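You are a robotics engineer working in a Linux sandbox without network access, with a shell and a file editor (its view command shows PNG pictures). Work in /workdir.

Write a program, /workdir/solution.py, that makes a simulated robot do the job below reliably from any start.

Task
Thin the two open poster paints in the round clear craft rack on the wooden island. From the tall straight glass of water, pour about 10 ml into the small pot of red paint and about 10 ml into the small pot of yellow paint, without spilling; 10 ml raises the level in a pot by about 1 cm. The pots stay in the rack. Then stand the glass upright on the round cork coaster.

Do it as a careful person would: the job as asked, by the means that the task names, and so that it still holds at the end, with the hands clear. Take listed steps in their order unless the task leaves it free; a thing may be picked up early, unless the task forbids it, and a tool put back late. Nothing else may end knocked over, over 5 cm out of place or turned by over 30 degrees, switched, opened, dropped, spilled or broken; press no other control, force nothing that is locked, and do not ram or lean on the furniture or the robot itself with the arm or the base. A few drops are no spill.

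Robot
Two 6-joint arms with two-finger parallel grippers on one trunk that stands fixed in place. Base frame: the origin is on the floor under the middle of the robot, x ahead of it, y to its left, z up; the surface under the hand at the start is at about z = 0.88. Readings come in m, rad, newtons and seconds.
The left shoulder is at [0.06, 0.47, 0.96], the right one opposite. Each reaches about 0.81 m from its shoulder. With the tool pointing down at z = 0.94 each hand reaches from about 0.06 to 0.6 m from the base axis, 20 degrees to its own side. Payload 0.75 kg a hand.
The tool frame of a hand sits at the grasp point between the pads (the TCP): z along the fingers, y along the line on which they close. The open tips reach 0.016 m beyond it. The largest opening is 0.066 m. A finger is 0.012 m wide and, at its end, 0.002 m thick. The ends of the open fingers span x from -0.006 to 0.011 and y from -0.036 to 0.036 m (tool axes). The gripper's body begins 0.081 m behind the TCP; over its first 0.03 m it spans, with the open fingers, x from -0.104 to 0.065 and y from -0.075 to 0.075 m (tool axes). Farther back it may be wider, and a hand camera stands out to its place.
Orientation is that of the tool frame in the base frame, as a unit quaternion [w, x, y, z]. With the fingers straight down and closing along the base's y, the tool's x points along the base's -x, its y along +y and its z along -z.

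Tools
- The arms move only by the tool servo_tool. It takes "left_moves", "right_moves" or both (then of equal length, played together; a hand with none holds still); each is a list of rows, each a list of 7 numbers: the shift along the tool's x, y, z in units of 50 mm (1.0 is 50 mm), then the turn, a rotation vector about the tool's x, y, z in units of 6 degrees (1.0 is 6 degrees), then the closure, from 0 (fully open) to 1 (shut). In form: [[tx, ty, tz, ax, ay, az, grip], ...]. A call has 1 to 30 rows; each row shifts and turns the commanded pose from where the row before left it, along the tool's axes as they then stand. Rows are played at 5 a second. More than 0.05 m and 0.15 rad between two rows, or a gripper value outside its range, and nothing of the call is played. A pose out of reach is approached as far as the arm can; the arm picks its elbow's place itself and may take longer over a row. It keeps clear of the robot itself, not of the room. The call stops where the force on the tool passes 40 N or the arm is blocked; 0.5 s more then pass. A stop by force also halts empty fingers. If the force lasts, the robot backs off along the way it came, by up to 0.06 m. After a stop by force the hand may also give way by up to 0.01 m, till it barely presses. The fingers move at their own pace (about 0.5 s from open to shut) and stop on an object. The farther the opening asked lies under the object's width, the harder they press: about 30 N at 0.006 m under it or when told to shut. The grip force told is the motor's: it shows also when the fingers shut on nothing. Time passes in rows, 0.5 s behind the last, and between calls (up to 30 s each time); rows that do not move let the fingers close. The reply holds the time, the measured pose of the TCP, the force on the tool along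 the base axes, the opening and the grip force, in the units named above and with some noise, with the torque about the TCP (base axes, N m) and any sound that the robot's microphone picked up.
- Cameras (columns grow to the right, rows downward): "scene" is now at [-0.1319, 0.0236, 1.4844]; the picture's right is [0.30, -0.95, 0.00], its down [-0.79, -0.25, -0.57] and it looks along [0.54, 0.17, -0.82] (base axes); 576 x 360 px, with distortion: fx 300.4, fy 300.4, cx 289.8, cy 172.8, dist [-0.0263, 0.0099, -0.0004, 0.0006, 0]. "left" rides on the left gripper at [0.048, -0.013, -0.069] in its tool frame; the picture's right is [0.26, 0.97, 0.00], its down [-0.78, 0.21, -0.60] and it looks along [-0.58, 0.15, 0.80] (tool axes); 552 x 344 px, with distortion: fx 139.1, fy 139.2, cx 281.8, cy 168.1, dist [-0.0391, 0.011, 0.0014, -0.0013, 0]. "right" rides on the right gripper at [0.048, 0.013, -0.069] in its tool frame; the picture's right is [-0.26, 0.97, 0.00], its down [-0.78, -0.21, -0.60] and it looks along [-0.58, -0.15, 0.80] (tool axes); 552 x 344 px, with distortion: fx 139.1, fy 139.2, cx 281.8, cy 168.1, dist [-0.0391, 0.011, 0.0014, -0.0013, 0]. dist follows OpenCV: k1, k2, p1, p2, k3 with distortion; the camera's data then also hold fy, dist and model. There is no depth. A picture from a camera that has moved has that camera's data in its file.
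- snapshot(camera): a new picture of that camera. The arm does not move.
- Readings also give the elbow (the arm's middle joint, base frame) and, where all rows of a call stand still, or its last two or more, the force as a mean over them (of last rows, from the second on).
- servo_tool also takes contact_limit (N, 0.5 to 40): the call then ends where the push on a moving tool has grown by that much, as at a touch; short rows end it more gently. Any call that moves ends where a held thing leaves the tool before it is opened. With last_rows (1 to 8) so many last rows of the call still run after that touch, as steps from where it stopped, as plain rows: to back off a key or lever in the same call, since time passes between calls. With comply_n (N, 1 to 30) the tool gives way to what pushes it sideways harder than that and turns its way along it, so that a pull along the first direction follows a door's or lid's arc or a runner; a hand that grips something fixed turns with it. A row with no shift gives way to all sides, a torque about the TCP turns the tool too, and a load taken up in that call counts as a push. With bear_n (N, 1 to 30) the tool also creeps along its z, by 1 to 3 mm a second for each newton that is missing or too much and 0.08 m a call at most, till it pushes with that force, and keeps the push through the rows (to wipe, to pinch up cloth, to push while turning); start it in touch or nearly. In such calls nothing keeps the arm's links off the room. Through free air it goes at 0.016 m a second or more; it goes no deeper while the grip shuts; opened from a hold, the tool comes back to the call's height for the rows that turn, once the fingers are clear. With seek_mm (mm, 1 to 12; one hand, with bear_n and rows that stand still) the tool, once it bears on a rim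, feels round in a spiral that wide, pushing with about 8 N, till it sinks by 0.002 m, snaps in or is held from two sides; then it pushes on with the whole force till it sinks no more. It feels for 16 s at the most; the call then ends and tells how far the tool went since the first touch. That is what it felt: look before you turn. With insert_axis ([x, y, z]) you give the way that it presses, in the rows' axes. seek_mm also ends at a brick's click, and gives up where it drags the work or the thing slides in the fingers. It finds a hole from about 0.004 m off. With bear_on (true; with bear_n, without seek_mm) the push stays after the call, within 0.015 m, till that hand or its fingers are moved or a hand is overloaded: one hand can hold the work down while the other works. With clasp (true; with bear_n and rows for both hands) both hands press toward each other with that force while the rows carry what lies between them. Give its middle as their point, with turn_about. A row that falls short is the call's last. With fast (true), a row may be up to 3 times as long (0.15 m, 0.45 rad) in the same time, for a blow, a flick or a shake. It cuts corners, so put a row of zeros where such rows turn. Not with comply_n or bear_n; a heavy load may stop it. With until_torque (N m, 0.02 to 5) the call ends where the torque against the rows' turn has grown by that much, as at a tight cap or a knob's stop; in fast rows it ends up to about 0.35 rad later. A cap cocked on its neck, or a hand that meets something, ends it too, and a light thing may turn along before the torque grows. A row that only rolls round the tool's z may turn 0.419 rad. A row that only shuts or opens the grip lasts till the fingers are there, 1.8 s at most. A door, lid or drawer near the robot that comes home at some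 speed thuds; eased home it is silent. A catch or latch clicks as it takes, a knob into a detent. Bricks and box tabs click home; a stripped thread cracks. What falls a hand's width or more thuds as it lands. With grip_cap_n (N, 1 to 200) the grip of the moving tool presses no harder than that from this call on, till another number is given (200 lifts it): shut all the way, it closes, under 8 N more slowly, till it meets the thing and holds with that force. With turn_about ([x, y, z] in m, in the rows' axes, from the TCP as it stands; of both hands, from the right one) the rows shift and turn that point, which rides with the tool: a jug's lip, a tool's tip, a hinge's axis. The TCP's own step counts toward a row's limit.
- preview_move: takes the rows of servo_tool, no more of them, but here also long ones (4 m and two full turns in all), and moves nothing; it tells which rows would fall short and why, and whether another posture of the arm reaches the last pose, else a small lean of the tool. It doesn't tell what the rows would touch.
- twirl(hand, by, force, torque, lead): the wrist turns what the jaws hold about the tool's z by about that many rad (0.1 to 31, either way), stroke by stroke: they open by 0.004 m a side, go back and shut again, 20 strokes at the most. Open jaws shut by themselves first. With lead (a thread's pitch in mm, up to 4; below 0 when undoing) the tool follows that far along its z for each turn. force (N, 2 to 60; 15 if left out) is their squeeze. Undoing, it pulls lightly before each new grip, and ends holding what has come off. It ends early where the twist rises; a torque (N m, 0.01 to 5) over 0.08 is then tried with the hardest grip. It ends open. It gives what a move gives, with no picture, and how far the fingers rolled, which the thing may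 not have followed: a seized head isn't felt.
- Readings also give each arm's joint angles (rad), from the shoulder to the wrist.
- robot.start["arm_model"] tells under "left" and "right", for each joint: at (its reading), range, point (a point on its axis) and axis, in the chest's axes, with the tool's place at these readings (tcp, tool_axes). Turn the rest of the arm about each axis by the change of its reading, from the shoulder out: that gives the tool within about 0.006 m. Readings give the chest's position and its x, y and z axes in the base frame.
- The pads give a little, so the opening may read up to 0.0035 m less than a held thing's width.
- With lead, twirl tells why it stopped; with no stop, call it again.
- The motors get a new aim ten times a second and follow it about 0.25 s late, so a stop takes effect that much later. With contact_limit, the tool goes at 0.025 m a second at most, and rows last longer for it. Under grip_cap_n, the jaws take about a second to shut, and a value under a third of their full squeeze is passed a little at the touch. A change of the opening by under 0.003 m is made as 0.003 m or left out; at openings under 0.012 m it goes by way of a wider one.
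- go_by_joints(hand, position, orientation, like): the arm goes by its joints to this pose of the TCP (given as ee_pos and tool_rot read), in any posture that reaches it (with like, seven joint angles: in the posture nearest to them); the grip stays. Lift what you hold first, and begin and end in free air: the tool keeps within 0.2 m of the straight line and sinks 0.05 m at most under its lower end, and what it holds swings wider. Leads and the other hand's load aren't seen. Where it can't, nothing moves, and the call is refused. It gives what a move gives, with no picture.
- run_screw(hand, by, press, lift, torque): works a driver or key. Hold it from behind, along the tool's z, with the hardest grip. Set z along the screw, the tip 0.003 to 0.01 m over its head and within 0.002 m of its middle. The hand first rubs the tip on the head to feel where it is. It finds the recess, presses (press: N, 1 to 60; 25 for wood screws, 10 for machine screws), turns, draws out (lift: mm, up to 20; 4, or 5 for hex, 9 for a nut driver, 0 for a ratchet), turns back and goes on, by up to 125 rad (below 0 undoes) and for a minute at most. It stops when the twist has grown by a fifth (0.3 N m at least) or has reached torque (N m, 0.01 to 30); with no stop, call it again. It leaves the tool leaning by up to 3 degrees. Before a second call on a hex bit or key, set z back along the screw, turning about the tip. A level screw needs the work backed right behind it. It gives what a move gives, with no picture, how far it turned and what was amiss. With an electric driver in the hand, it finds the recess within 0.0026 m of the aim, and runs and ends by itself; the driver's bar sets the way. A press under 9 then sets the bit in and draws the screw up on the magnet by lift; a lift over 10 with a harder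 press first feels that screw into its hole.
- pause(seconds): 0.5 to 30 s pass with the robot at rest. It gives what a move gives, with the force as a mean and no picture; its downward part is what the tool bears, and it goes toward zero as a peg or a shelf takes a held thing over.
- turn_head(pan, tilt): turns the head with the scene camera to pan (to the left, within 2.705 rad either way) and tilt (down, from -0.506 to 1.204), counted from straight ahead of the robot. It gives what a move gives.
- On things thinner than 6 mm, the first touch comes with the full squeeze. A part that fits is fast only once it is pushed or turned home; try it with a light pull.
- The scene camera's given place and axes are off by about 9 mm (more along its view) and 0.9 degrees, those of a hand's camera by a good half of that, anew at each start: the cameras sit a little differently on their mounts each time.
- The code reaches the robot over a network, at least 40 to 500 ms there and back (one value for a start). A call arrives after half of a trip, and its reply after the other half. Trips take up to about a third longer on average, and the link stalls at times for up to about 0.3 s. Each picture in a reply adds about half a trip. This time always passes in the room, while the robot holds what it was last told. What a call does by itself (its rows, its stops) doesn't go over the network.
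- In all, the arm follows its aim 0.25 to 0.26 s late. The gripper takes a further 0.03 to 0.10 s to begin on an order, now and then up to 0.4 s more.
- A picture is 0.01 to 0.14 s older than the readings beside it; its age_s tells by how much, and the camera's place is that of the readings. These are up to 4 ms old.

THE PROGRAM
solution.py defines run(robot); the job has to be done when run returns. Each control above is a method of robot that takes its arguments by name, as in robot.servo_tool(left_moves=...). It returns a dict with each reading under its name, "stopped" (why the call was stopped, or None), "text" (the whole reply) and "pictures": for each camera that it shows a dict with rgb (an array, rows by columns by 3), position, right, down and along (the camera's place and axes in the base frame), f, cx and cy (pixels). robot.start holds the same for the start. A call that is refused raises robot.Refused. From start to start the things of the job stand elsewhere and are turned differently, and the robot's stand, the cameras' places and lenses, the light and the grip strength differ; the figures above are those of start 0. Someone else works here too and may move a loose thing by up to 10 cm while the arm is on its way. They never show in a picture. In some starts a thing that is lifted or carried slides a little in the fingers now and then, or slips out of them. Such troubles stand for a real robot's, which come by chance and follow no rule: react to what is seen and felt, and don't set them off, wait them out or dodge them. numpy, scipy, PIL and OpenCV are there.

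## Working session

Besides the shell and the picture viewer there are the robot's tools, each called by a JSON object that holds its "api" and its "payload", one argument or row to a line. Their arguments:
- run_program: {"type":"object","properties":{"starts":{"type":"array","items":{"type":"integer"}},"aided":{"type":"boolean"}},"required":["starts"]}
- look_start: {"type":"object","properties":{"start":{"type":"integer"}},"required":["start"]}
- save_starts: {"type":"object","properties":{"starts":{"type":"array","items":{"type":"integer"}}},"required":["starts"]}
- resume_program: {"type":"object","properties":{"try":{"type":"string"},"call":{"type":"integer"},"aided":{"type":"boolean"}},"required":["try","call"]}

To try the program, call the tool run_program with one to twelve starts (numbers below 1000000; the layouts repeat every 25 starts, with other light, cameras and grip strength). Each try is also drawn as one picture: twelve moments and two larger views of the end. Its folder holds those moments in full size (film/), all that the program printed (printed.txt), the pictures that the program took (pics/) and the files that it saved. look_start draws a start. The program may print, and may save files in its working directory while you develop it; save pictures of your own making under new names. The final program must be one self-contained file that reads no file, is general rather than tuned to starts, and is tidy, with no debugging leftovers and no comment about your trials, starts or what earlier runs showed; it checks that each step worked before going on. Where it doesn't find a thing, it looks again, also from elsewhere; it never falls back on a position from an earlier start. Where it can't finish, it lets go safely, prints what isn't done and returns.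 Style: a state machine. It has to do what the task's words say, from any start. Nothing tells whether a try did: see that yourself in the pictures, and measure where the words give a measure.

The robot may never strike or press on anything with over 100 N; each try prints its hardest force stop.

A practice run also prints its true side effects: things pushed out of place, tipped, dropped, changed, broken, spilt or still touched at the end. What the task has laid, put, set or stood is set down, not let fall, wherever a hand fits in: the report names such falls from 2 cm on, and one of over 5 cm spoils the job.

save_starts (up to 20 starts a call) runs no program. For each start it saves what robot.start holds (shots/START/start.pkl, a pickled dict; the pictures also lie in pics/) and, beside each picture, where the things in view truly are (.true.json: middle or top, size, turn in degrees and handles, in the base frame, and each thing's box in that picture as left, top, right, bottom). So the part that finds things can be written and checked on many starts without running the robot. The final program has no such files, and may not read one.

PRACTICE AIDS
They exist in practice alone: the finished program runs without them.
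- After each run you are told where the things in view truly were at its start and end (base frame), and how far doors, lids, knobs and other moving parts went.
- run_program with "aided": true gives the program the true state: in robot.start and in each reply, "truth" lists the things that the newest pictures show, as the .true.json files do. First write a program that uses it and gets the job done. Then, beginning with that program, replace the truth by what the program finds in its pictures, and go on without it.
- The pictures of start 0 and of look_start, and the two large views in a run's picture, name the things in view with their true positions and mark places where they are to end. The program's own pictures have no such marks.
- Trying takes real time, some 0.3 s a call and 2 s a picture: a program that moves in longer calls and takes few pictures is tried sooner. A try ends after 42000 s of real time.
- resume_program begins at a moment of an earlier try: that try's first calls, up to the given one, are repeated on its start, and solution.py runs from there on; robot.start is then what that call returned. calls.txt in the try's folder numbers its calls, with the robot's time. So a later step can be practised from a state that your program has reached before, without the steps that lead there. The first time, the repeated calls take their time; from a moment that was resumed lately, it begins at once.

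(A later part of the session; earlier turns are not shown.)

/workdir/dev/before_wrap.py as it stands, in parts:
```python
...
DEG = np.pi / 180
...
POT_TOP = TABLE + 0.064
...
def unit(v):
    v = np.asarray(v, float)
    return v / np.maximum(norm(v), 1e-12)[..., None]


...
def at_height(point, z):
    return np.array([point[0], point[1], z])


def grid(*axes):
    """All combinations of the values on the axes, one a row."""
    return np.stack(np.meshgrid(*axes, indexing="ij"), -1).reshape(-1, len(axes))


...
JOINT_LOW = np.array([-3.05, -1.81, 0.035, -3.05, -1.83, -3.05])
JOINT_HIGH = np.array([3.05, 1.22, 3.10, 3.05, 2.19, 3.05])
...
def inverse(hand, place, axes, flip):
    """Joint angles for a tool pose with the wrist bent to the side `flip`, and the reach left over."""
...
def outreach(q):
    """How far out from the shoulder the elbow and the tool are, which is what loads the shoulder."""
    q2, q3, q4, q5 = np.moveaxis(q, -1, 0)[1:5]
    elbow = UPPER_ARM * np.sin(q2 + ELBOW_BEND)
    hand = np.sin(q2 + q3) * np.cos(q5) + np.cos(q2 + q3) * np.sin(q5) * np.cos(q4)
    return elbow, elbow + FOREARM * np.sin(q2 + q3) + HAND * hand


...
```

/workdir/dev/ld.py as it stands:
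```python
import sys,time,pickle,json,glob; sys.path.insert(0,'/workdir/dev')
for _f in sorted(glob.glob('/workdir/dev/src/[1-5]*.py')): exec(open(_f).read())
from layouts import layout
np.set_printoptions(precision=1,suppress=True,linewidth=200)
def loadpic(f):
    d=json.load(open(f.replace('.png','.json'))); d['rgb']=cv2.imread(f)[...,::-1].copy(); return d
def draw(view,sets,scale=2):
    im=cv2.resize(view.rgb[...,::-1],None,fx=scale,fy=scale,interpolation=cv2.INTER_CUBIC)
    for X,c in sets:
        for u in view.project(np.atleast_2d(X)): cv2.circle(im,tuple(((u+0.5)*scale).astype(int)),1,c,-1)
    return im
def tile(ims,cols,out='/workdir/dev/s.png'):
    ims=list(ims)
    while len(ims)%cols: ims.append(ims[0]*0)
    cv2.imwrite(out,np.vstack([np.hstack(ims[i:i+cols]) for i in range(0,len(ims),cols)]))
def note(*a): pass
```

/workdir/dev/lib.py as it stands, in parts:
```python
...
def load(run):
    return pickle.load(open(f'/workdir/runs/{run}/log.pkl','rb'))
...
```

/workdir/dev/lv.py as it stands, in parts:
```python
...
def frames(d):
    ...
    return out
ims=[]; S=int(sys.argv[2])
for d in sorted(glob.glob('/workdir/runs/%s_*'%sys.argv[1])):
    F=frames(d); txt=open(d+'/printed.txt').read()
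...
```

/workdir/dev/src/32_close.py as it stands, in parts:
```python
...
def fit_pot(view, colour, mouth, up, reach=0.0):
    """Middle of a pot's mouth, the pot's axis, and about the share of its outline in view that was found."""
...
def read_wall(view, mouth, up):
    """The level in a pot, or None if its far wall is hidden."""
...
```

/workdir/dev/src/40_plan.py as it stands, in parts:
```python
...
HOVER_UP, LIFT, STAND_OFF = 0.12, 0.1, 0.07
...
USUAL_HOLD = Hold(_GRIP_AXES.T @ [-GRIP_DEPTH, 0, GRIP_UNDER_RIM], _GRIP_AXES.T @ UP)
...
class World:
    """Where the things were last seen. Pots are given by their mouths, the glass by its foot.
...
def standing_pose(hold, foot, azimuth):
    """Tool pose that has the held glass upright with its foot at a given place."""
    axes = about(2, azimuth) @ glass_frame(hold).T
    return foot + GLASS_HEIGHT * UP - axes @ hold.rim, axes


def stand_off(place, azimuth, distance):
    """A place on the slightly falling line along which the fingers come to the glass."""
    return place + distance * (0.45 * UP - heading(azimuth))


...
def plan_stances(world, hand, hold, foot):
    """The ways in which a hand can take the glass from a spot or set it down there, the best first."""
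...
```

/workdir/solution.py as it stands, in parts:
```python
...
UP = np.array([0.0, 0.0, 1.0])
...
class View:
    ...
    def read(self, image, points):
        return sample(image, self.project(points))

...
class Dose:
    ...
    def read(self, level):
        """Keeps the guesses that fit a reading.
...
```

{"api": "run_program", "payload": {
  "starts": [212,213,214,215,216,217,218,219,220,221,222,223]
}}

```text
start 212: the program ran to its end; ended at 283 s after 156 calls; force stops 0; side effects: something was spilt; picture: runs/035_start212/film.png
truly, at the start (base frame, m): tall glass middle [0.297, -0.317, 0.955], turned -170.0 degrees; poster paint pot middle [0.328, -0.001, 0.92], turned -90.0 degrees; poster paint pot middle [0.343, -0.139, 0.92], turned -90.0 degrees; coaster middle [0.462, -0.392, 0.883], turned -79.0 degrees; paint pot lid middle [0.3, 0.31, 0.886], turned -90.0 degrees; art brush middle [0.415, -0.176, 0.967], turned -90.0 degrees; wooden craft stick middle [0.393, -0.132, 0.983], turned -90.0 degrees; wooden craft stick middle [0.404, -0.133, 0.983], turned -90.0 degrees; wooden craft stick middle [0.415, -0.134, 0.984], turned -90.0 degrees; paint pot lid middle [0.3, 0.25, 0.886], turned -90.0 degrees; wooden craft stick middle [0.426, -0.134, 0.984], turned -90.0 degrees; paint pot lid middle [0.319, -0.096, 0.951], turned -90.0 degrees; green pencil middle [0.46, -0.116, 0.971], turned -90.0 degrees; glue cap middle [0.45, -0.078, 1.023], turned -90.0 degrees; green pencil middle [0.474, -0.121, 0.968], turned -90.0 degrees; paint pot lid middle [0.36, -0.079, 0.951], turned -90.0 degrees
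truly, at the end (base frame, m): tall glass middle [0.46, -0.394, 0.961], turned -78.0 degrees; poster paint pot middle [0.328, -0.001, 0.92], turned -90.0 degrees; poster paint pot middle [0.343, -0.139, 0.92], turned -90.0 degrees; coaster middle [0.462, -0.392, 0.883], turned -79.0 degrees; paint pot lid middle [0.3, 0.31, 0.886], turned -90.0 degrees; art brush middle [0.415, -0.175, 0.967], turned -90.0 degrees; paint pot lid middle [0.3, 0.25, 0.886], turned -90.0 degrees; wooden craft stick middle [0.404, -0.133, 0.983], turned -90.0 degrees; wooden craft stick middle [0.415, -0.133, 0.984], turned -90.0 degrees; wooden craft stick middle [0.393, -0.131, 0.982], turned -90.0 degrees; wooden craft stick middle [0.426, -0.134, 0.984], turned -90.0 degrees
truly, parts that move: craft turntable turns from 0 (shut) to 360 (open) degrees: -0 at the start, -0 to -0 on the way, -0 at the end
aim: the glass slid in the fingers
The red paint has got about 9.3 ml.
The yellow paint has got about 11.1 ml.
Both paints are thinned; the glass is on the coaster.

start 213: the program ran to its end; ended at 379 s after 230 calls; force stops 0; side effects: none; picture: runs/035_start213/film.png
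truly, at the start (base frame, m): tall glass middle [0.379, -0.195, 0.955], turned 18.0 degrees; poster paint pot middle [0.424, 0.158, 0.92], turned -90.0 degrees; poster paint pot middle [0.439, 0.02, 0.92], turned -90.0 degrees; coaster middle [0.634, -0.211, 0.883], turned -128.0 degrees; paint pot lid middle [0.408, 0.11, 0.951], turned -90.0 degrees; paint pot lid middle [0.415, 0.063, 0.951], turned -90.0 degrees; paint pot lid middle [0.457, 0.08, 0.951], turned -90.0 degrees; poster paint pot middle [0.408, 0.11, 0.92], turned -90.0 degrees; glue cap middle [0.516, 0.12, 1.029], turned -90.0 degrees; poster paint pot middle [0.415, 0.063, 0.92], turned -90.0 degrees; wooden craft stick middle [0.489, 0.027, 0.983], turned -90.0 degrees; glue cap middle [0.51, 0.188, 1.029], turned -90.0 degrees; wooden craft stick middle [0.5, 0.026, 0.983], turned -90.0 degrees; wooden craft stick middle [0.511, 0.025, 0.984], turned -90.0 degrees; poster paint pot middle [0.457, 0.08, 0.92], turned -90.0 degrees; glue cap middle [0.546, 0.081, 1.023], turned -90.0 degrees
truly, at the end (base frame, m): tall glass middle [0.636, -0.209, 0.961], turned -58.0 degrees; poster paint pot middle [0.424, 0.158, 0.92], turned -90.0 degrees; poster paint pot middle [0.439, 0.02, 0.92], turned -90.0 degrees; coaster middle [0.634, -0.211, 0.883], turned -128.0 degrees; paint pot lid middle [0.3, 0.36, 0.886], turned -90.0 degrees; glue cap middle [0.51, 0.188, 1.029], turned -90.0 degrees; paint pot lid middle [0.3, 0.3, 0.886], turned -90.0 degrees; craft glue bottle middle [0.51, 0.188, 0.954], turned -90.0 degrees
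truly, parts that move: craft turntable turns from 0 (shut) to 360 (open) degrees: -0 at the start, -0 to -0 on the way, -0 at the end
The red paint has got about 10.5 ml.
The yellow paint has got about 10.0 ml.
Both paints are thinned; the glass is on the coaster.

start 214: the program ran to its end; ended at 370 s after 189 calls; force stops 0; side effects: none; picture: runs/035_start214/film.png
truly, at the start (base frame, m): tall glass middle [0.408, -0.128, 0.955], turned -22.0 degrees; poster paint pot middle [0.43, 0.116, 0.92], turned -94.0 degrees; poster paint pot middle [0.443, -0.032, 0.92], turned -90.0 degrees; coaster middle [0.634, -0.225, 0.883], turned 166.0 degrees; art brush middle [0.515, -0.069, 0.967], turned -90.0 degrees; wooden craft stick middle [0.493, -0.025, 0.983], turned -90.0 degrees; paint pot lid middle [0.419, 0.011, 0.951], turned -90.0 degrees; wooden craft stick middle [0.504, -0.026, 0.983], turned -90.0 degrees; wooden craft stick middle [0.515, -0.027, 0.984], turned -90.0 degrees; paint pot lid middle [0.4, 0.36, 0.886], turned -90.0 degrees; wooden craft stick middle [0.526, -0.027, 0.984], turned -90.0 degrees; poster paint pot middle [0.419, 0.011, 0.92], turned -90.0 degrees; paint pot lid middle [0.46, 0.028, 0.951], turned -90.0 degrees; paint pot lid middle [0.412, 0.058, 0.951], turned -90.0 degrees; paint pot lid middle [0.4, 0.3, 0.886], turned -90.0 degrees; glue cap middle [0.55, 0.029, 1.023], turned -90.0 degrees
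truly, at the end (base frame, m): tall glass middle [0.633, -0.226, 0.961], turned -63.0 degrees; poster paint pot middle [0.43, 0.116, 0.92], turned -94.0 degrees; poster paint pot middle [0.443, -0.032, 0.92], turned -90.0 degrees; coaster middle [0.634, -0.225, 0.883], turned 166.0 degrees; paint pot lid middle [0.4, 0.36, 0.886], turned -90.0 degrees; paint pot lid middle [0.4, 0.3, 0.886], turned -90.0 degrees; glue cap middle [0.514, 0.136, 1.029], turned -90.0 degrees
truly, parts that move: craft turntable turns from 0 (shut) to 360 (open) degrees: -0 at the start, -0 to -0 on the way, -0 at the end
take: the glass may have been moved
The red paint has got about 10.1 ml.
The yellow paint has got about 10.5 ml.
Both paints are thinned; the glass is on the coaster.

start 215: the program ran to its end; ended at 449 s after 241 calls; force stops 0; side effects: none; picture: runs/035_start215/film.png
truly, at the start (base frame, m): tall glass middle [0.409, -0.142, 0.955], turned 58.0 degrees; poster paint pot middle [0.339, 0.158, 0.92], turned -90.0 degrees; poster paint pot middle [0.354, 0.02, 0.92], turned -90.0 degrees; coaster middle [0.623, -0.194, 0.883], turned 147.0 degrees; glue cap middle [0.431, 0.12, 1.029], turned -90.0 degrees; paint pot lid middle [0.33, 0.063, 0.951], turned -90.0 degrees; paint pot lid middle [0.323, 0.11, 0.951], turned -90.0 degrees; wooden craft stick middle [0.404, 0.027, 0.983], turned -90.0 degrees; paint pot lid middle [0.372, 0.08, 0.951], turned -90.0 degrees; glue cap middle [0.425, 0.188, 1.029], turned -90.0 degrees; wooden craft stick middle [0.415, 0.026, 0.983], turned -90.0 degrees; glue cap middle [0.461, 0.081, 1.023], turned -90.0 degrees; wooden craft stick middle [0.426, 0.025, 0.984], turned -90.0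 degrees; wooden craft stick middle [0.437, 0.025, 0.984], turned -90.0 degrees; poster paint pot middle [0.33, 0.063, 0.92], turned -90.0 degrees; poster paint pot middle [0.323, 0.11, 0.92], turned -90.0 degrees
truly, at the end (base frame, m): tall glass middle [0.624, -0.194, 0.961], turned 7.0 degrees; poster paint pot middle [0.339, 0.158, 0.92], turned -90.0 degrees; poster paint pot middle [0.354, 0.02, 0.92], turned -90.0 degrees; coaster middle [0.623, -0.194, 0.883], turned 147.0 degrees; glue cap middle [0.425, 0.188, 1.029], turned -90.0 degrees; paint pot lid middle [0.35, 0.36, 0.886], turned -90.0 degrees; paint pot lid middle [0.35, 0.3, 0.886], turned -90.0 degrees; craft glue bottle middle [0.425, 0.188, 0.954], turned -90.0 degrees; glue cap middle [0.431, 0.12, 1.029], turned -90.0 degrees
truly, parts that move: craft turntable turns from 0 (shut) to 360 (open) degrees: -0 at the start, -0 to -0 on the way, -0 at the end
The red paint has got about 10.1 ml.
aim: the glass slid in the fingers
The yellow paint has got about 10.6 ml.
Both paints are thinned; the glass is on the coaster.

start 216: the program ran to its end; ended at 450 s after 252 calls; force stops 0; side effects: spilled 3 ml or g; something was spilt; picture: runs/035_start216/film.png
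truly, at the start (base frame, m): tall glass middle [0.36, -0.232, 0.955], turned -8.0 degrees; poster paint pot middle [0.432, 0.108, 0.92], turned -90.0 degrees; poster paint pot middle [0.447, -0.03, 0.92], turned -90.0 degrees; coaster middle [0.714, -0.278, 0.883], turned -136.0 degrees; art brush middle [0.519, -0.067, 0.967], turned -90.0 degrees; paint pot lid middle [0.423, 0.013, 0.951], turned -90.0 degrees; wooden craft stick middle [0.497, -0.023, 0.983], turned -90.0 degrees; wooden craft stick middle [0.508, -0.024, 0.983], turned -90.0 degrees; paint pot lid middle [0.35, 0.31, 0.886], turned -90.0 degrees; wooden craft stick middle [0.519, -0.025, 0.984], turned -90.0 degrees; wooden craft stick middle [0.53, -0.025, 0.984], turned -90.0 degrees; poster paint pot middle [0.423, 0.013, 0.92], turned -90.0 degrees; paint pot lid middle [0.464, 0.03, 0.951], turned -90.0 degrees; paint pot lid middle [0.416, 0.06, 0.951], turned -90.0 degrees; paint pot lid middle [0.35, 0.25, 0.886], turned -90.0 degrees; poster paint pot middle [0.464, 0.03, 0.92], turned -90.0 degrees
truly, at the end (base frame, m): tall glass middle [0.338, -0.028, 0.955], turned -10.0 degrees; poster paint pot middle [0.432, 0.108, 0.92], turned -90.0 degrees; poster paint pot middle [0.447, -0.03, 0.92], turned -90.0 degrees; coaster middle [0.714, -0.278, 0.883], turned -136.0 degrees; paint pot lid middle [0.35, 0.31, 0.886], turned -90.0 degrees; paint pot lid middle [0.35, 0.25, 0.886], turned -90.0 degrees; glue cap middle [0.518, 0.138, 1.029], turned -90.0 degrees
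truly, parts that move: craft turntable turns from 0 (shut) to 360 (open) degrees: -0 at the start, -0 to -0 on the way, -0 at the end
The red paint has got about 10.0 ml.
The yellow paint has got about 9.3 ml.
set_on_coaster: the place for the glass cannot be reached
set_on_coaster: the place for the glass cannot be reached
set_on_coaster: the place for the glass cannot be reached
set_on_coaster: the place for the glass cannot be reached
set_on_coaster: the place for the glass cannot be reached
set_on_coaster: the place for the glass cannot be reached
set_on_coaster: the place for the glass cannot be reached
set_on_coaster: the place for the glass cannot be reached
set_on_coaster: the place for the glass cannot be reached
set_on_coaster: the place for the glass cannot be reached
set_on_coaster: the place for the glass cannot be reached
set_on_coaster: the place for the glass cannot be reached
set_on_coaster: the place for the glass cannot be reached
set_on_coaster: the place for the glass cannot be reached
set_on_coaster: the place for the glass cannot be reached
set_on_coaster: the place for the glass cannot be reached
set_on_coaster: the place for the glass cannot be reached
set_on_coaster: the place for the glass cannot be reached
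set_on_coaster: the place for the glass cannot be reached
Not done: the glass is not on the coaster

start 217: the program ran to its end; ended at 400 s after 235 calls; force stops 0; side effects: none; picture: runs/035_start217/film.png
truly, at the start (base frame, m): tall glass middle [0.349, -0.183, 0.955], turned 106.0 degrees; poster paint pot middle [0.374, 0.215, 0.92], turned 1.0 degrees; poster paint pot middle [0.36, 0.07, 0.92], turned -90.0 degrees; coaster middle [0.5, -0.088, 0.883], turned -95.0 degrees; paint pot lid middle [0.336, 0.113, 0.951], turned -90.0 degrees; paint pot lid middle [0.329, 0.16, 0.951], turned -90.0 degrees; wooden craft stick middle [0.41, 0.077, 0.983], turned -90.0 degrees; glue cap middle [0.437, 0.17, 1.029], turned -90.0 degrees; wooden craft stick middle [0.421, 0.076, 0.983], turned -90.0 degrees; paint pot lid middle [0.377, 0.13, 0.951], turned -90.0 degrees; wooden craft stick middle [0.432, 0.075, 0.984], turned -90.0 degrees; glue cap middle [0.467, 0.131, 1.023], turned -90.0 degrees; wooden craft stick middle [0.443, 0.075, 0.984], turned -90.0 degrees; poster paint pot middle [0.336, 0.113, 0.92], turned -90.0 degrees; glue cap middle [0.431, 0.238, 1.029], turned -90.0 degrees; art brush middle [0.432, 0.033, 0.967], turned -90.0 degrees
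truly, at the end (base frame, m): tall glass middle [0.498, -0.087, 0.961], turned 55.0 degrees; poster paint pot middle [0.374, 0.215, 0.92], turned 1.0 degrees; poster paint pot middle [0.36, 0.07, 0.92], turned -90.0 degrees; coaster middle [0.5, -0.088, 0.883], turned -94.0 degrees; glue cap middle [0.431, 0.238, 1.029], turned -90.0 degrees; paint pot lid middle [0.35, 0.41, 0.886], turned -90.0 degrees; paint pot lid middle [0.35, 0.35, 0.886], turned -90.0 degrees; glue cap middle [0.437, 0.17, 1.029], turned -90.0 degrees; craft glue bottle middle [0.431, 0.238, 0.954], turned -90.0 degrees; glue cap middle [0.467, 0.131, 1.023], turned -90.0 degrees; paint pot lid middle [0.329, 0.16, 0.951], turned -90.0 degrees; tacky glue bottle middle [0.437, 0.17, 0.956], turned -90.0 degrees
truly, parts that move: craft turntable turns from 0 (shut) to 360 (open) degrees: -0 at the start, -0 to -0 on the way, -0 at the end
aim: the glass slid in the fingers
The red paint has got about 10.2 ml.
The yellow paint has got about 9.2 ml.
Both paints are thinned; the glass is on the coaster.

start 218: the program ran to its end; ended at 214 s after 132 calls; force stops 0; side effects: none; picture: runs/035_start218/film.png
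truly, at the start (base frame, m): tall glass middle [0.361, -0.31, 0.955], turned 104.0 degrees; poster paint pot middle [0.378, 0.015, 0.92], turned -90.0 degrees; poster paint pot middle [0.393, -0.123, 0.92], turned -90.0 degrees; coaster middle [0.6, -0.347, 0.883], turned -179.0 degrees; art brush middle [0.465, -0.16, 0.967], turned -90.0 degrees; wooden craft stick middle [0.443, -0.116, 0.983], turned -90.0 degrees; wooden craft stick middle [0.454, -0.117, 0.983], turned -90.0 degrees; wooden craft stick middle [0.465, -0.118, 0.984], turned -90.0 degrees; wooden craft stick middle [0.476, -0.118, 0.984], turned -90.0 degrees; paint pot lid middle [0.35, 0.31, 0.886], turned -90.0 degrees; paint pot lid middle [0.369, -0.08, 0.951], turned -90.0 degrees; paint pot lid middle [0.41, -0.063, 0.951], turned -90.0 degrees; glue cap middle [0.5, -0.062, 1.023], turned -90.0 degrees; poster paint pot middle [0.369, -0.08, 0.92], turned -90.0 degrees; paint pot lid middle [0.362, -0.033, 0.951], turned -90.0 degrees; paint pot lid middle [0.35, 0.25, 0.886], turned -90.0 degrees
truly, at the end (base frame, m): tall glass middle [0.601, -0.345, 0.961], turned -171.0 degrees; poster paint pot middle [0.378, 0.015, 0.92], turned -90.0 degrees; poster paint pot middle [0.393, -0.123, 0.92], turned -90.0 degrees; coaster middle [0.6, -0.347, 0.883], turned -179.0 degrees; paint pot lid middle [0.35, 0.31, 0.886], turned -90.0 degrees; paint pot lid middle [0.35, 0.25, 0.886], turned -90.0 degrees; art brush middle [0.465, -0.16, 0.967], turned -90.0 degrees
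truly, parts that move: craft turntable turns from 0 (shut) to 360 (open) degrees: -0 at the start, -0 to -0 on the way, -0 at the end
The red paint has got about 9.8 ml.
The yellow paint has got about 9.4 ml.
Both paints are thinned; the glass is on the coaster.

start 219: the program ran to its end; ended at 443 s after 229 calls; force stops 0; side effects: none; picture: runs/035_start219/film.png
truly, at the start (base frame, m): tall glass middle [0.362, -0.16, 0.955], turned 89.0 degrees; poster paint pot middle [0.438, 0.058, 0.92], turned -90.0 degrees; poster paint pot middle [0.453, -0.08, 0.92], turned -90.0 degrees; coaster middle [0.63, -0.269, 0.883], turned -96.0 degrees; paint pot lid middle [0.429, -0.037, 0.951], turned -90.0 degrees; wooden craft stick middle [0.503, -0.073, 0.983], turned -90.0 degrees; art brush middle [0.525, -0.117, 0.967], turned -90.0 degrees; wooden craft stick middle [0.514, -0.074, 0.983], turned -90.0 degrees; wooden craft stick middle [0.525, -0.075, 0.984], turned -90.0 degrees; paint pot lid middle [0.422, 0.01, 0.951], turned -90.0 degrees; poster paint pot middle [0.429, -0.037, 0.92], turned -90.0 degrees; wooden craft stick middle [0.536, -0.075, 0.984], turned -90.0 degrees; paint pot lid middle [0.47, -0.02, 0.951], turned -90.0 degrees; poster paint pot middle [0.422, 0.01, 0.92], turned -90.0 degrees; poster paint pot middle [0.47, -0.02, 0.92], turned -90.0 degrees; glue cap middle [0.53, 0.02, 1.029], turned -90.0 degrees
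truly, at the end (base frame, m): tall glass middle [0.633, -0.269, 0.961], turned 24.0 degrees; poster paint pot middle [0.438, 0.058, 0.92], turned -90.0 degrees; poster paint pot middle [0.453, -0.08, 0.92], turned -90.0 degrees; coaster middle [0.63, -0.269, 0.883], turned -96.0 degrees; paint pot lid middle [0.3, 0.26, 0.886], turned -90.0 degrees
truly, parts that move: craft turntable turns from 0 (shut) to 360 (open) degrees: -0 at the start, -0 to -0 on the way, -0 at the end
The red paint has got about 9.6 ml.
The yellow paint has got about 9.4 ml.
Both paints are thinned; the glass is on the coaster.

start 220: the program ran to its end; ended at 371 s after 227 calls; force stops 0; side effects: none; picture: runs/035_start220/film.png
truly, at the start (base frame, m): tall glass middle [0.345, -0.248, 0.955], turned -131.0 degrees; poster paint pot middle [0.378, 0.039, 0.92], turned -90.0 degrees; poster paint pot middle [0.393, -0.099, 0.92], turned -90.0 degrees; coaster middle [0.617, -0.313, 0.883], turned 11.0 degrees; art brush middle [0.465, -0.136, 0.967], turned -90.0 degrees; wooden craft stick middle [0.443, -0.092, 0.983], turned -90.0 degrees; wooden craft stick middle [0.454, -0.093, 0.983], turned -90.0 degrees; wooden craft stick middle [0.465, -0.094, 0.984], turned -90.0 degrees; paint pot lid middle [0.369, -0.056, 0.951], turned -90.0 degrees; paint pot lid middle [0.35, 0.31, 0.886], turned -90.0 degrees; wooden craft stick middle [0.476, -0.094, 0.984], turned -90.0 degrees; poster paint pot middle [0.369, -0.056, 0.92], turned -90.0 degrees; paint pot lid middle [0.41, -0.039, 0.951], turned -90.0 degrees; paint pot lid middle [0.35, 0.25, 0.886], turned -90.0 degrees; paint pot lid middle [0.362, -0.009, 0.951], turned -90.0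 degrees; glue cap middle [0.5, -0.038, 1.023], turned -90.0 degrees
truly, at the end (base frame, m): tall glass middle [0.618, -0.318, 0.961], turned -75.0 degrees; poster paint pot middle [0.378, 0.039, 0.92], turned -90.0 degrees; poster paint pot middle [0.393, -0.099, 0.92], turned -90.0 degrees; coaster middle [0.617, -0.313, 0.883], turned 11.0 degrees; paint pot lid middle [0.35, 0.31, 0.886], turned -90.0 degrees; paint pot lid middle [0.35, 0.25, 0.886], turned -90.0 degrees; art brush middle [0.465, -0.136, 0.967], turned -90.0 degrees
truly, parts that move: craft turntable turns from 0 (shut) to 360 (open) degrees: -0 at the start, -0 to -0 on the way, -0 at the end
The red paint has got about 10.4 ml.
pour: the lip is no longer over the yellow pot
take: the glass cannot be reached
aim: the yellow pot was lost from sight
The yellow paint has got about 10.3 ml.
Both paints are thinned; the glass is on the coaster.

start 221: the program ran to its end; ended at 379 s after 225 calls; force stops 0; side effects: none; picture: runs/035_start221/film.png
truly, at the start (base frame, m): tall glass middle [0.494, -0.047, 0.955], turned -68.0 degrees; poster paint pot middle [0.328, 0.208, 0.92], turned -90.0 degrees; poster paint pot middle [0.343, 0.07, 0.92], turned -90.0 degrees; coaster middle [0.499, -0.172, 0.883], turned 44.0 degrees; paint pot lid middle [0.319, 0.113, 0.951], turned -90.0 degrees; paint pot lid middle [0.312, 0.16, 0.951], turned -90.0 degrees; glue cap middle [0.42, 0.17, 1.029], turned -90.0 degrees; wooden craft stick middle [0.393, 0.077, 0.983], turned -90.0 degrees; paint pot lid middle [0.36, 0.13, 0.951], turned -90.0 degrees; glue cap middle [0.414, 0.238, 1.029], turned -90.0 degrees; wooden craft stick middle [0.404,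 0.076, 0.983], turned -90.0 degrees; glue cap middle [0.45, 0.131, 1.023], turned -90.0 degrees; wooden craft stick middle [0.415, 0.075, 0.984], turned -90.0 degrees; wooden craft stick middle [0.426, 0.075, 0.984], turned -90.0 degrees; poster paint pot middle [0.319, 0.113, 0.92], turned -90.0 degrees; poster paint pot middle [0.312, 0.16, 0.92], turned -90.0 degrees
truly, at the end (base frame, m): tall glass middle [0.5, -0.17, 0.961], turned -111.0 degrees; poster paint pot middle [0.328, 0.208, 0.92], turned -90.0 degrees; poster paint pot middle [0.343, 0.07, 0.92], turned -90.0 degrees; coaster middle [0.499, -0.171, 0.883], turned 44.0 degrees; glue cap middle [0.414, 0.238, 1.029], turned -90.0 degrees; paint pot lid middle [0.35, 0.41, 0.886], turned -90.0 degrees; paint pot lid middle [0.35, 0.35, 0.886], turned -90.0 degrees; glue cap middle [0.42, 0.17, 1.029], turned -90.0 degrees; craft glue bottle middle [0.414, 0.238, 0.954], turned -90.0 degrees; glue cap middle [0.45, 0.131, 1.023], turned -90.0 degrees; tacky glue bottle middle [0.42, 0.17, 0.956], turned -90.0 degrees; paint pot lid middle [0.312, 0.16, 0.951], turned -90.0 degrees
truly, parts that move: craft turntable turns from 0 (shut) to 360 (open) degrees: -0 at the start, -0 to -0 on the way, -0 at the end
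The red paint has got about 10.4 ml.
The yellow paint has got about 10.4 ml.
Both paints are thinned; the glass is on the coaster.

start 222: the program ran to its end; ended at 315 s after 187 calls; force stops 0; side effects: none; picture: runs/035_start222/film.png
truly, at the start (base frame, m): tall glass middle [0.309, -0.003, 0.955], turned 34.0 degrees; poster paint pot middle [0.241, 0.258, 0.92], turned -90.0 degrees; poster paint pot middle [0.256, 0.12, 0.92], turned -90.0 degrees; coaster middle [0.402, -0.189, 0.883], turned 122.0 degrees; glue cap middle [0.333, 0.22, 1.029], turned -90.0 degrees; glue cap middle [0.363, 0.181, 1.023], turned -90.0 degrees; glue cap middle [0.327, 0.288, 1.029], turned -90.0 degrees; wooden craft stick middle [0.306, 0.127, 0.983], turned -90.0 degrees; wooden craft stick middle [0.317, 0.126, 0.983], turned -90.0 degrees; wooden craft stick middle [0.328, 0.125, 0.984], turned -90.0 degrees; wooden craft stick middle [0.339, 0.125, 0.984], turned -90.0 degrees; paint pot lid middle [0.274, 0.18, 0.951], turned -90.0 degrees; paint pot lid middle [0.225, 0.21, 0.951], turned -90.0 degrees; paint pot lid middle [0.232, 0.163, 0.951], turned -90.0 degrees; tacky glue bottle middle [0.333, 0.22, 0.956], turned -90.0 degrees; green pencil middle [0.373, 0.143, 0.971], turned -90.0 degrees
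truly, at the end (base frame, m): tall glass middle [0.403, -0.19, 0.961], turned -69.0 degrees; poster paint pot middle [0.241, 0.258, 0.92], turned -90.0 degrees; poster paint pot middle [0.256, 0.12, 0.92], turned -90.0 degrees; coaster middle [0.402, -0.189, 0.883], turned 122.0 degrees; glue cap middle [0.327, 0.288, 1.029], turned -90.0 degrees; glue cap middle [0.333, 0.22, 1.029], turned -90.0 degrees; craft glue bottle middle [0.327, 0.288, 0.954], turned -90.0 degrees; paint pot lid middle [0.35, 0.46, 0.886], turned -90.0 degrees; paint pot lid middle [0.35, 0.4, 0.886], turned -90.0 degrees; glue cap middle [0.363, 0.181, 1.023], turned -90.0 degrees; tacky glue bottle middle [0.333, 0.22, 0.956], turned -90.0 degrees; paint pot lid middle [0.225, 0.21, 0.951], turned -90.0 degrees; paper glue bottle middle [0.363, 0.181, 0.953], turned -90.0 degrees; paint pot lid middle [0.274, 0.18, 0.951], turned -90.0 degrees; craft turntable middle [0.347, 0.194, 0.928], turned to -0.0 degrees (shut 0.0, open 360.0); green pencil middle [0.373, 0.143, 0.971], turned -90.0 degrees
truly, parts that move: craft turntable turns from 0 (shut) to 360 (open) degrees: -0 at the start, -0 to -0 on the way, -0 at the end
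The red paint has got about 10.4 ml.
The yellow paint has got about 10.6 ml.
Both paints are thinned; the glass is on the coaster.

start 223: the program ran to its end; ended at 299 s after 176 calls; force stops 0; side effects: none; picture: runs/035_start223/film.png
truly, at the start (base frame, m): tall glass middle [0.404, -0.263, 0.955], turned 72.0 degrees; poster paint pot middle [0.283, 0.058, 0.92], turned -90.0 degrees; poster paint pot middle [0.298, -0.08, 0.92], turned -90.0 degrees; coaster middle [0.549, -0.272, 0.883], turned -169.0 degrees; art brush middle [0.37, -0.117, 0.967], turned -90.0 degrees; wooden craft stick middle [0.348, -0.073, 0.983], turned -90.0 degrees; wooden craft stick middle [0.359, -0.074, 0.983], turned -90.0 degrees; wooden craft stick middle [0.37, -0.075, 0.984], turned -90.0 degrees; wooden craft stick middle [0.381, -0.075, 0.984], turned -90.0 degrees; paint pot lid middle [0.274, -0.037, 0.951], turned -90.0 degrees; paint pot lid middle [0.3, 0.26, 0.886], turned -90.0 degrees; green pencil middle [0.415, -0.057, 0.971], turned -90.0 degrees; green pencil middle [0.429, -0.062, 0.968], turned -90.0 degrees; glue cap middle [0.405, -0.019, 1.023], turned -90.0 degrees; paint pot lid middle [0.315, -0.02, 0.951], turned -90.0 degrees; poster paint pot middle [0.274, -0.037, 0.92], turned -90.0 degrees
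truly, at the end (base frame, m): tall glass middle [0.551, -0.269, 0.961], turned 123.0 degrees; poster paint pot middle [0.283, 0.058, 0.92], turned -90.0 degrees; poster paint pot middle [0.298, -0.08, 0.92], turned -90.0 degrees; coaster middle [0.549, -0.272, 0.883], turned -169.0 degrees; paint pot lid middle [0.3, 0.26, 0.886], turned -90.0 degrees; glue cap middle [0.369, 0.088, 1.029], turned -90.0 degrees; art brush middle [0.37, -0.116, 0.967], turned -90.0 degrees
truly, parts that move: craft turntable turns from 0 (shut) to 360 (open) degrees: -0 at the start, -0 to -0 on the way, -0 at the end
The glass slid in the fingers and is put back.
The red paint has got about 9.8 ml.
aim: the glass slid in the fingers
The yellow paint has got about 10.9 ml.
Both paints are thinned; the glass is on the coaster.
```

```bash
cd /workdir/dev; cmp ../solution.py ../runs/035_start223/solution.py && echo same; cp -r src src_run035; cp pour_wet.txt pour_wet_035.txt; cp ../solution.py solution_035.py
cat > seqv.py <<'E'
# all close pictures of a pot in a try, from the pictures alone
import sys; a=sys.argv[1:]; sys.argv=['x','none','240']
exec(open('/workdir/dev/lv.py').read().split('ims=[]; S=')[0])
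S=int(a[0]); cols=int(a[1]); ims=[]
for spec in a[2:]:
    r,c=spec.split(':'); c={'r':'red','y':'yellow'}[c]; F=frames('/workdir/runs/'+r.replace('/','_start'))
    for f,v,ce,st in F.get(c,[]):
        up=v.axes@UP; ang=np.degrees(np.arctan2(up[0],-up[1])); M=cv2.getRotationMatrix2D(tuple(ce),ang,S/190); M[:,2]+=np.array([S/2,S*0.62])-ce
        im=cv2.warpAffine(v.rgb[...,::-1],M,(S,S),flags=cv2.INTER_CUBIC); cv2.putText(im,r[4:]+' '+f.split('/')[-1][:3],(3,14),0,0.5,(255,255,255),1); ims.append(im)
tile(ims,cols); print(len(ims))
E
python seqv.py 210 8 035/212:r 035/212:y
```

```text
same
34
```

View /workdir/dev/s.png

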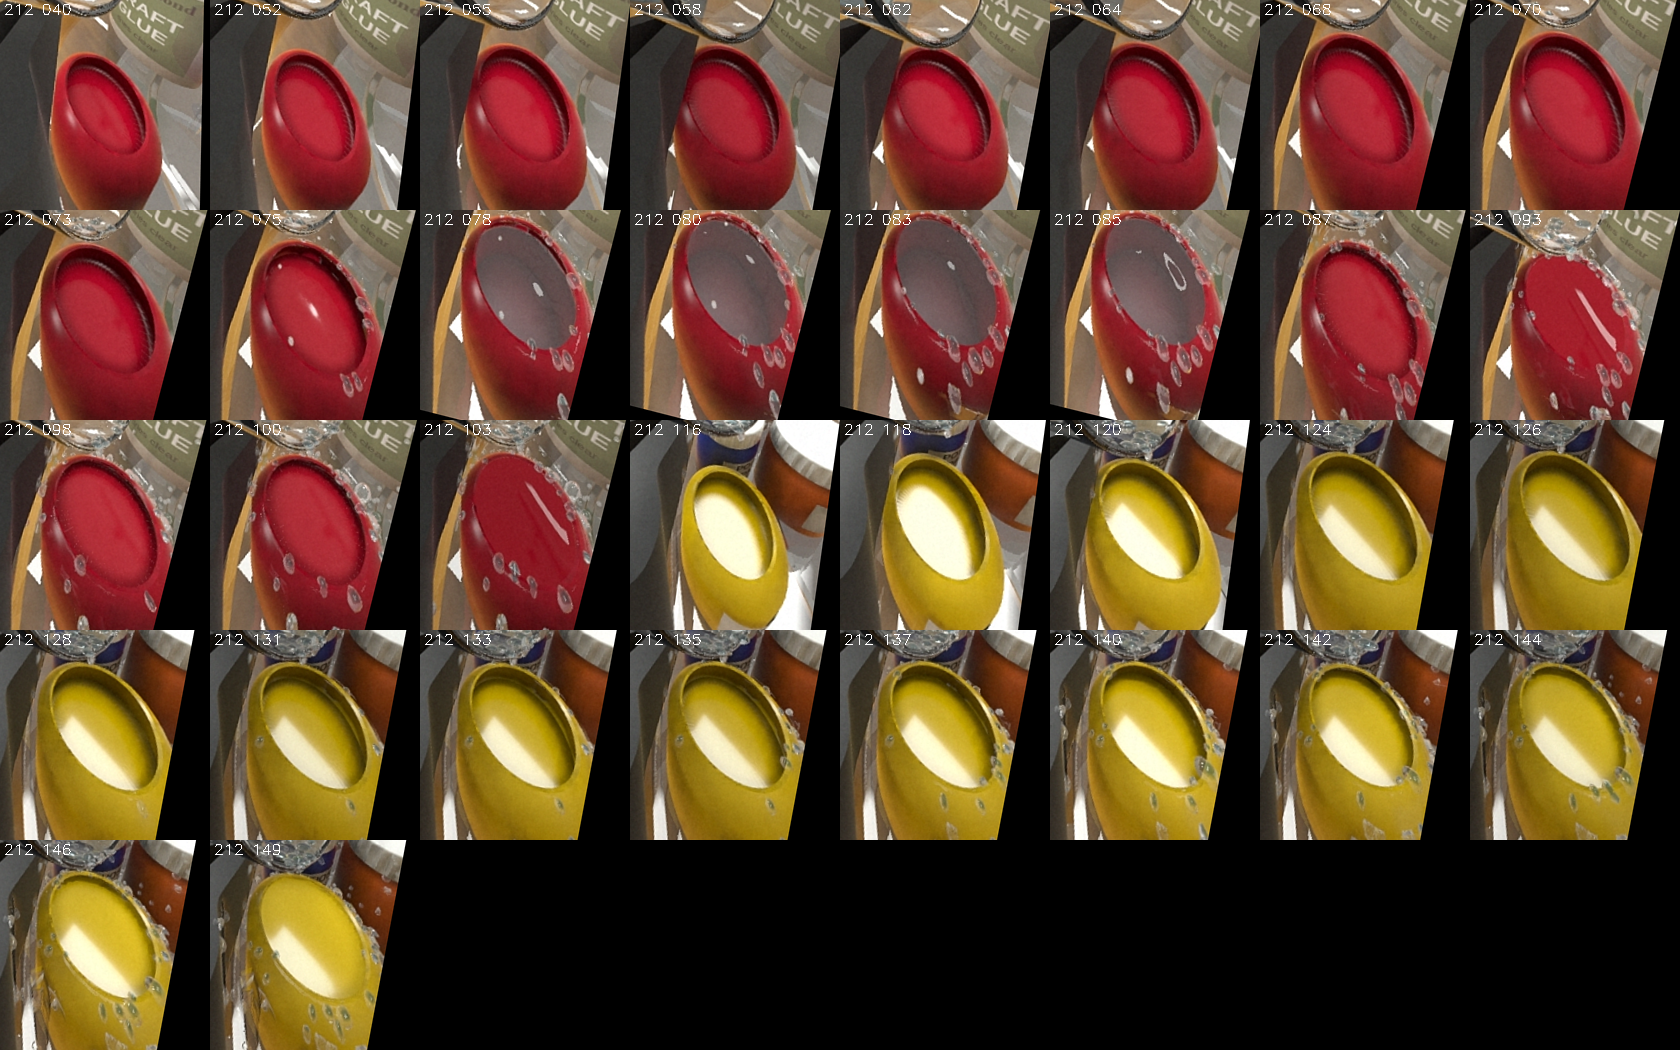

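```bash
cd /workdir/dev; cat > rd.py <<'E'
import sys; a=sys.argv[1:]; sys.argv=['x','none','240']
exec(open('/workdir/dev/lv.py').read().split('ims=[]; S=')[0])
def mouth_of(v,c,ce):
    p=v.picture; d=unit(v.axes.T@np.array([(ce[0]-p['cx'])/p['f'],(ce[1]-p['cy'])/p['fy'],1])); g=v.place+d*(POT_TOP-0.008-v.place[2])/d[2]
    m,ax,s=fit_pot(v,c,at_height(g,POT_TOP),UP,0.03)
    for _ in range(2): m,ax,s=fit_pot(v,c,m,ax)
    return m,ax,s
for spec in a:
    r,c=spec.split(':'); c={'r':'red','y':'yellow'}[c]; F=frames('/workdir/runs/'+r.replace('/','_start')); print(spec); s0=None
    for f,v,ce,st in F.get(c,[])[3:]:
        m,ax,s=mouth_of(v,c,ce); l=read_wall(v,m,ax)
        if l: s0=s0 or l.surface; print('  ',f.split('/')[-1][:3],'seen %.2f d%.1f sh%.2f surf%.2f un%.2f'%(s,(l.depth or 0)*1e3,l.shade,l.surface-s0,l.unevenness))
E
python rd.py 035/212:r 035/212:y 035/216:r 035/216:y; python seqv.py 210 8 035/216:r 035/216:y
```

```text
035/212:r
   058 seen 0.45 d9.6 sh0.94 surf0.00 un0.46
   062 seen 0.43 d10.4 sh0.96 surf0.08 un0.49
   064 seen 0.54 d9.5 sh0.95 surf0.06 un0.49
   068 seen 0.57 d9.7 sh0.95 surf0.05 un0.47
   070 seen 0.52 d9.8 sh0.92 surf0.07 un0.50
   073 seen 0.52 d9.7 sh0.91 surf0.04 un0.49
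   075 seen 0.54 d8.2 sh0.87 surf0.08 un0.42
   078 seen 0.61 d5.4 sh0.17 surf0.02 un0.05
   080 seen 0.61 d4.6 sh0.06 surf0.01 un0.05
   083 seen 0.50 d4.3 sh0.04 surf-0.04 un0.05
   085 seen 0.51 d5.2 sh0.06 surf0.06 un0.07
   087 seen 0.57 d7.9 sh0.53 surf0.08 un0.15
   093 seen 0.29 d0.0 sh-0.01 surf-0.04 un0.06
   098 seen 0.57 d7.0 sh0.47 surf0.12 un0.12
   100 seen 0.54 d7.5 sh0.49 surf0.09 un0.13
   103 seen 0.40 d0.0 sh-0.01 surf-0.18 un0.07
035/212:y
   124 seen 0.77 d12.4 sh0.97 surf0.00 un0.67
   126 seen 0.76 d12.1 sh0.95 surf-0.04 un0.75
   128 seen 0.78 d12.4 sh0.97 surf0.03 un0.67
   131 seen 0.74 d10.6 sh0.92 surf-0.05 un0.68
   133 seen 0.74 d10.6 sh0.95 surf0.03 un0.76
   135 seen 0.75 d10.3 sh0.95 surf0.01 un0.69
   137 seen 0.70 d10.4 sh1.00 surf0.10 un0.68
   140 seen 0.64 d8.9 sh0.94 surf0.16 un0.48
   142 seen 0.65 d5.5 sh0.69 surf0.13 un0.22
   144 seen 0.62 d5.9 sh0.53 surf0.09 un0.13
   146 seen 0.60 d6.2 sh0.38 surf0.17 un0.09
   149 seen 0.06 d14.1 sh0.94 surf0.03 un1.01
035/216:r
   108 seen 0.63 d10.7 sh0.63 surf0.00 un0.39
   111 seen 0.65 d10.7 sh0.63 surf0.02 un0.38
   113 seen 0.63 d10.6 sh0.76 surf0.09 un0.49
   115 seen 0.64 d8.9 sh0.75 surf0.16 un0.45
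   118 seen 0.62 d7.4 sh0.71 surf0.09 un0.37
   120 seen 0.61 d6.3 sh0.65 surf0.24 un0.28
   122 seen 0.60 d5.3 sh0.58 surf0.20 un0.25
   125 seen 0.59 d4.7 sh0.42 surf0.21 un0.20
   127 seen 0.55 d5.9 sh0.28 surf0.33 un0.09
   129 seen 0.47 d4.8 sh0.15 surf0.18 un0.07
035/216:y
   205 seen 0.63 d12.0 sh0.59 surf0.00 un0.78
   207 seen 0.55 d12.2 sh0.60 surf0.05 un0.77
   209 seen 0.59 d11.9 sh0.57 surf-0.01 un0.76
   211 seen 0.56 d11.3 sh0.62 surf0.11 un0.81
   213 seen 0.54 d10.9 sh0.65 surf0.19 un0.91
   215 seen 0.56 d7.9 sh0.27 surf-0.14 un0.43
   218 seen 0.57 d7.2 sh0.23 surf-0.21 un0.39
   220 seen 0.60 d6.9 sh0.23 surf-0.14 un0.24
   222 seen 0.57 d6.7 sh0.20 surf-0.17 un0.04
   224 seen 0.64 d5.2 sh0.09 surf-0.15 un0.04
   226 seen 0.65 d4.4 sh0.05 surf-0.14 un0.03
   229 seen 0.68 d3.4 sh0.03 surf-0.23 un0.03
   231 seen 0.65 d3.4 sh0.03 surf-0.16 un0.04
   233 seen 0.64 d3.7 sh0.02 surf-0.13 un0.03
30
```

View /workdir/dev/s.png

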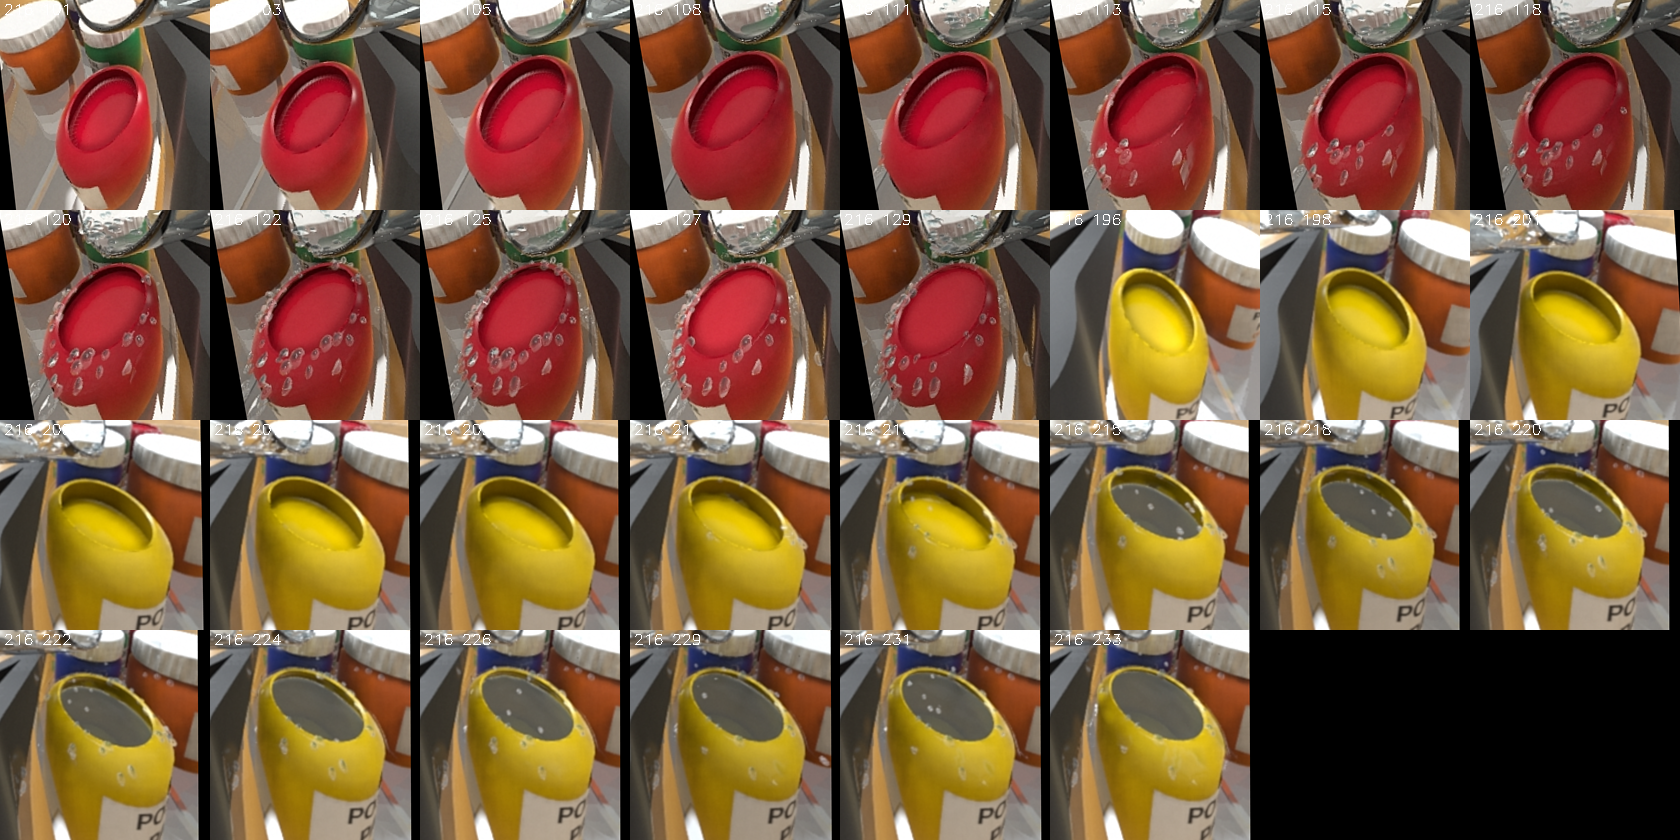

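```bash
cd /workdir/dev; cat > wetn.py <<'E'
import sys; pre=sys.argv[1:]; sys.argv=['x']
exec(open('/workdir/dev/rd.py').read().split('for spec in a')[0])
def one(d):
    F=frames(d); out=[]
    for c in('red','yellow'):
        R=[]
        for f,v,ce,st in F.get(c,[])[2:]:
            try: m,ax,s=mouth_of(v,c,ce); l=read_wall(v,m,ax)
            except Exception: continue
            if l and s>0.2: R.append(((l.depth or 0)*1e3,l.shade))
        if not R: out.append(0); continue
        R=np.array(R); dry=np.median(R[:3,0]); k=np.flatnonzero(R[:,0]>dry-0.55)
        k=k[k<np.r_[np.flatnonzero(R[:,0]<dry-3),99][0]]
        out.append(len(R)-1-int(k.max()))
    return d.split('/')[-1],out,sum(out)
from multiprocessing import Pool
for r in Pool(2).imap(one,sorted(sum((glob.glob('/workdir/runs/%s_*'%p) for p in pre),[]))): print(*r,end=' | ')
E
OMP_NUM_THREADS=1 timeout 500 python wetn.py 034 035
```

```text
034_start200 [7, 8] 15 | 034_start201 [4, 8] 12 | 034_start202 [0, 0] 0 | 034_start203 [5, 6] 11 | 034_start204 [7, 8] 15 | 034_start205 [4, 6] 10 | 034_start206 [6, 7] 13 | 034_start207 [4, 5] 9 | 034_start208 [5, 5] 10 | 034_start209 [6, 6] 12 | 034_start210 [0, 0] 0 | 034_start211 [6, 7] 13 | 035_start212 [10, 8] 18 | 035_start213 [4, 6] 10 | 035_start214 [6, 6] 12 | 035_start215 [5, 7] 12 | 035_start216 [7, 11] 18 | 035_start217 [5, 6] 11 | 035_start218 [5, 5] 10 | 035_start219 [8, 6] 14 | 035_start220 [10, 0] 10 | 035_start221 [5, 6] 11 | 035_start222 [5, 7] 12 | 035_start223 [5, 9] 14 | 
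```

```bash
cd /workdir/dev; cat > reach.py <<'E'
exec(open('/workdir/dev/ld.py').read())
np.set_printoptions(precision=3)
w=World({'red':np.array([.432,.108,.944]),'yellow':np.array([.447,-.03,.944])},0.0)
for dx in (0,0.01,0.02,0.03,0.04,0.06):
    foot=np.array([0.714+dx,-0.278,0.886]); w.coaster=foot
    az,flip=grid(np.arange(-120,121,5)*DEG,(1,-1)).T
    place,axes=standing_pose(USUAL_HOLD,foot,az); places=np.stack([place,stand_off(place,az,STAND_OFF),place+LIFT*UP]); q,spare=inverse('right',places,np.stack([axes]*3),flip)
    ins=((q>JOINT_LOW+0.15)&(q<JOINT_HIGH-0.15)).all(-1).all(0); k=np.flatnonzero(ins); k=k[np.argmin(outreach(q[0,k])[1]-spare[0,k])]
    print(dx,len(plan_stances(w,'right',USUAL_HOLD,foot)),'az',az[k]/DEG,'spare',spare[:,k],'outreach',outreach(q[:,k])[1],'q5',q[:,k,4])
E
python reach.py; python - <<'E'
import glob,json,numpy as np,re
import sys; sys.path.insert(0,'/workdir/dev')
D=[]
for f in sorted(glob.glob('/workdir/shots/*/pics/*scene*.true.json')):
    t=json.load(open(f)); t=t if isinstance(t,list) else t.get('things',t)
    for e in (t if isinstance(t,list) else []):
        if e.get('name')=='coaster': D.append((round(float(np.hypot(e['middle'][0]-.06,e['middle'][1]+.47)),3),f.split('/')[3]))
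print(sorted(D)[-8:],len(D))
E
grep -n "MOST_OUTREACH" src/*.py; sed -n 1,200p /dev/null; ls ../runs | grep -E "start(16|116|141)$"
```

```text
0 20 az 20.0 spare [0.11  0.172 0.085] outreach [0.684 0.614 0.684] q5 [0.266 0.332 0.088]
0.01 6 az 20.0 spare [0.1   0.162 0.076] outreach [0.694 0.624 0.694] q5 [0.243 0.317 0.1  ]
0.02 0 az 20.0 spare [0.091 0.153 0.067] outreach [0.704 0.634 0.704] q5 [0.221 0.302 0.118]
0.03 0 az 20.0 spare [0.081 0.143 0.057] outreach [0.713 0.643 0.713] q5 [0.198 0.286 0.14 ]
0.04 0 az 20.0 spare [0.072 0.134 0.048] outreach [0.723 0.653 0.723] q5 [0.175 0.27  0.166]
0.06 0 az 20.0 spare [0.052 0.115 0.03 ] outreach [0.742 0.672 0.742] q5 [0.135 0.237 0.235]
src/20_kin.py:8:MOST_OUTREACH = 0.685
src/20_kin.py:56:    return inside & (np.abs(q[..., 4]) > 0.28) & (spare > SPARE_REACH) & (outreach(q)[1] < MOST_OUTREACH)
010_start16
024_start116
025_start116
028_start141
029_start141
030_start141
031_start141
032_start141
033_start141Traceback (most recent call last):
  File "<stdin>", line 7, in <module>
KeyError: 'middle'
```

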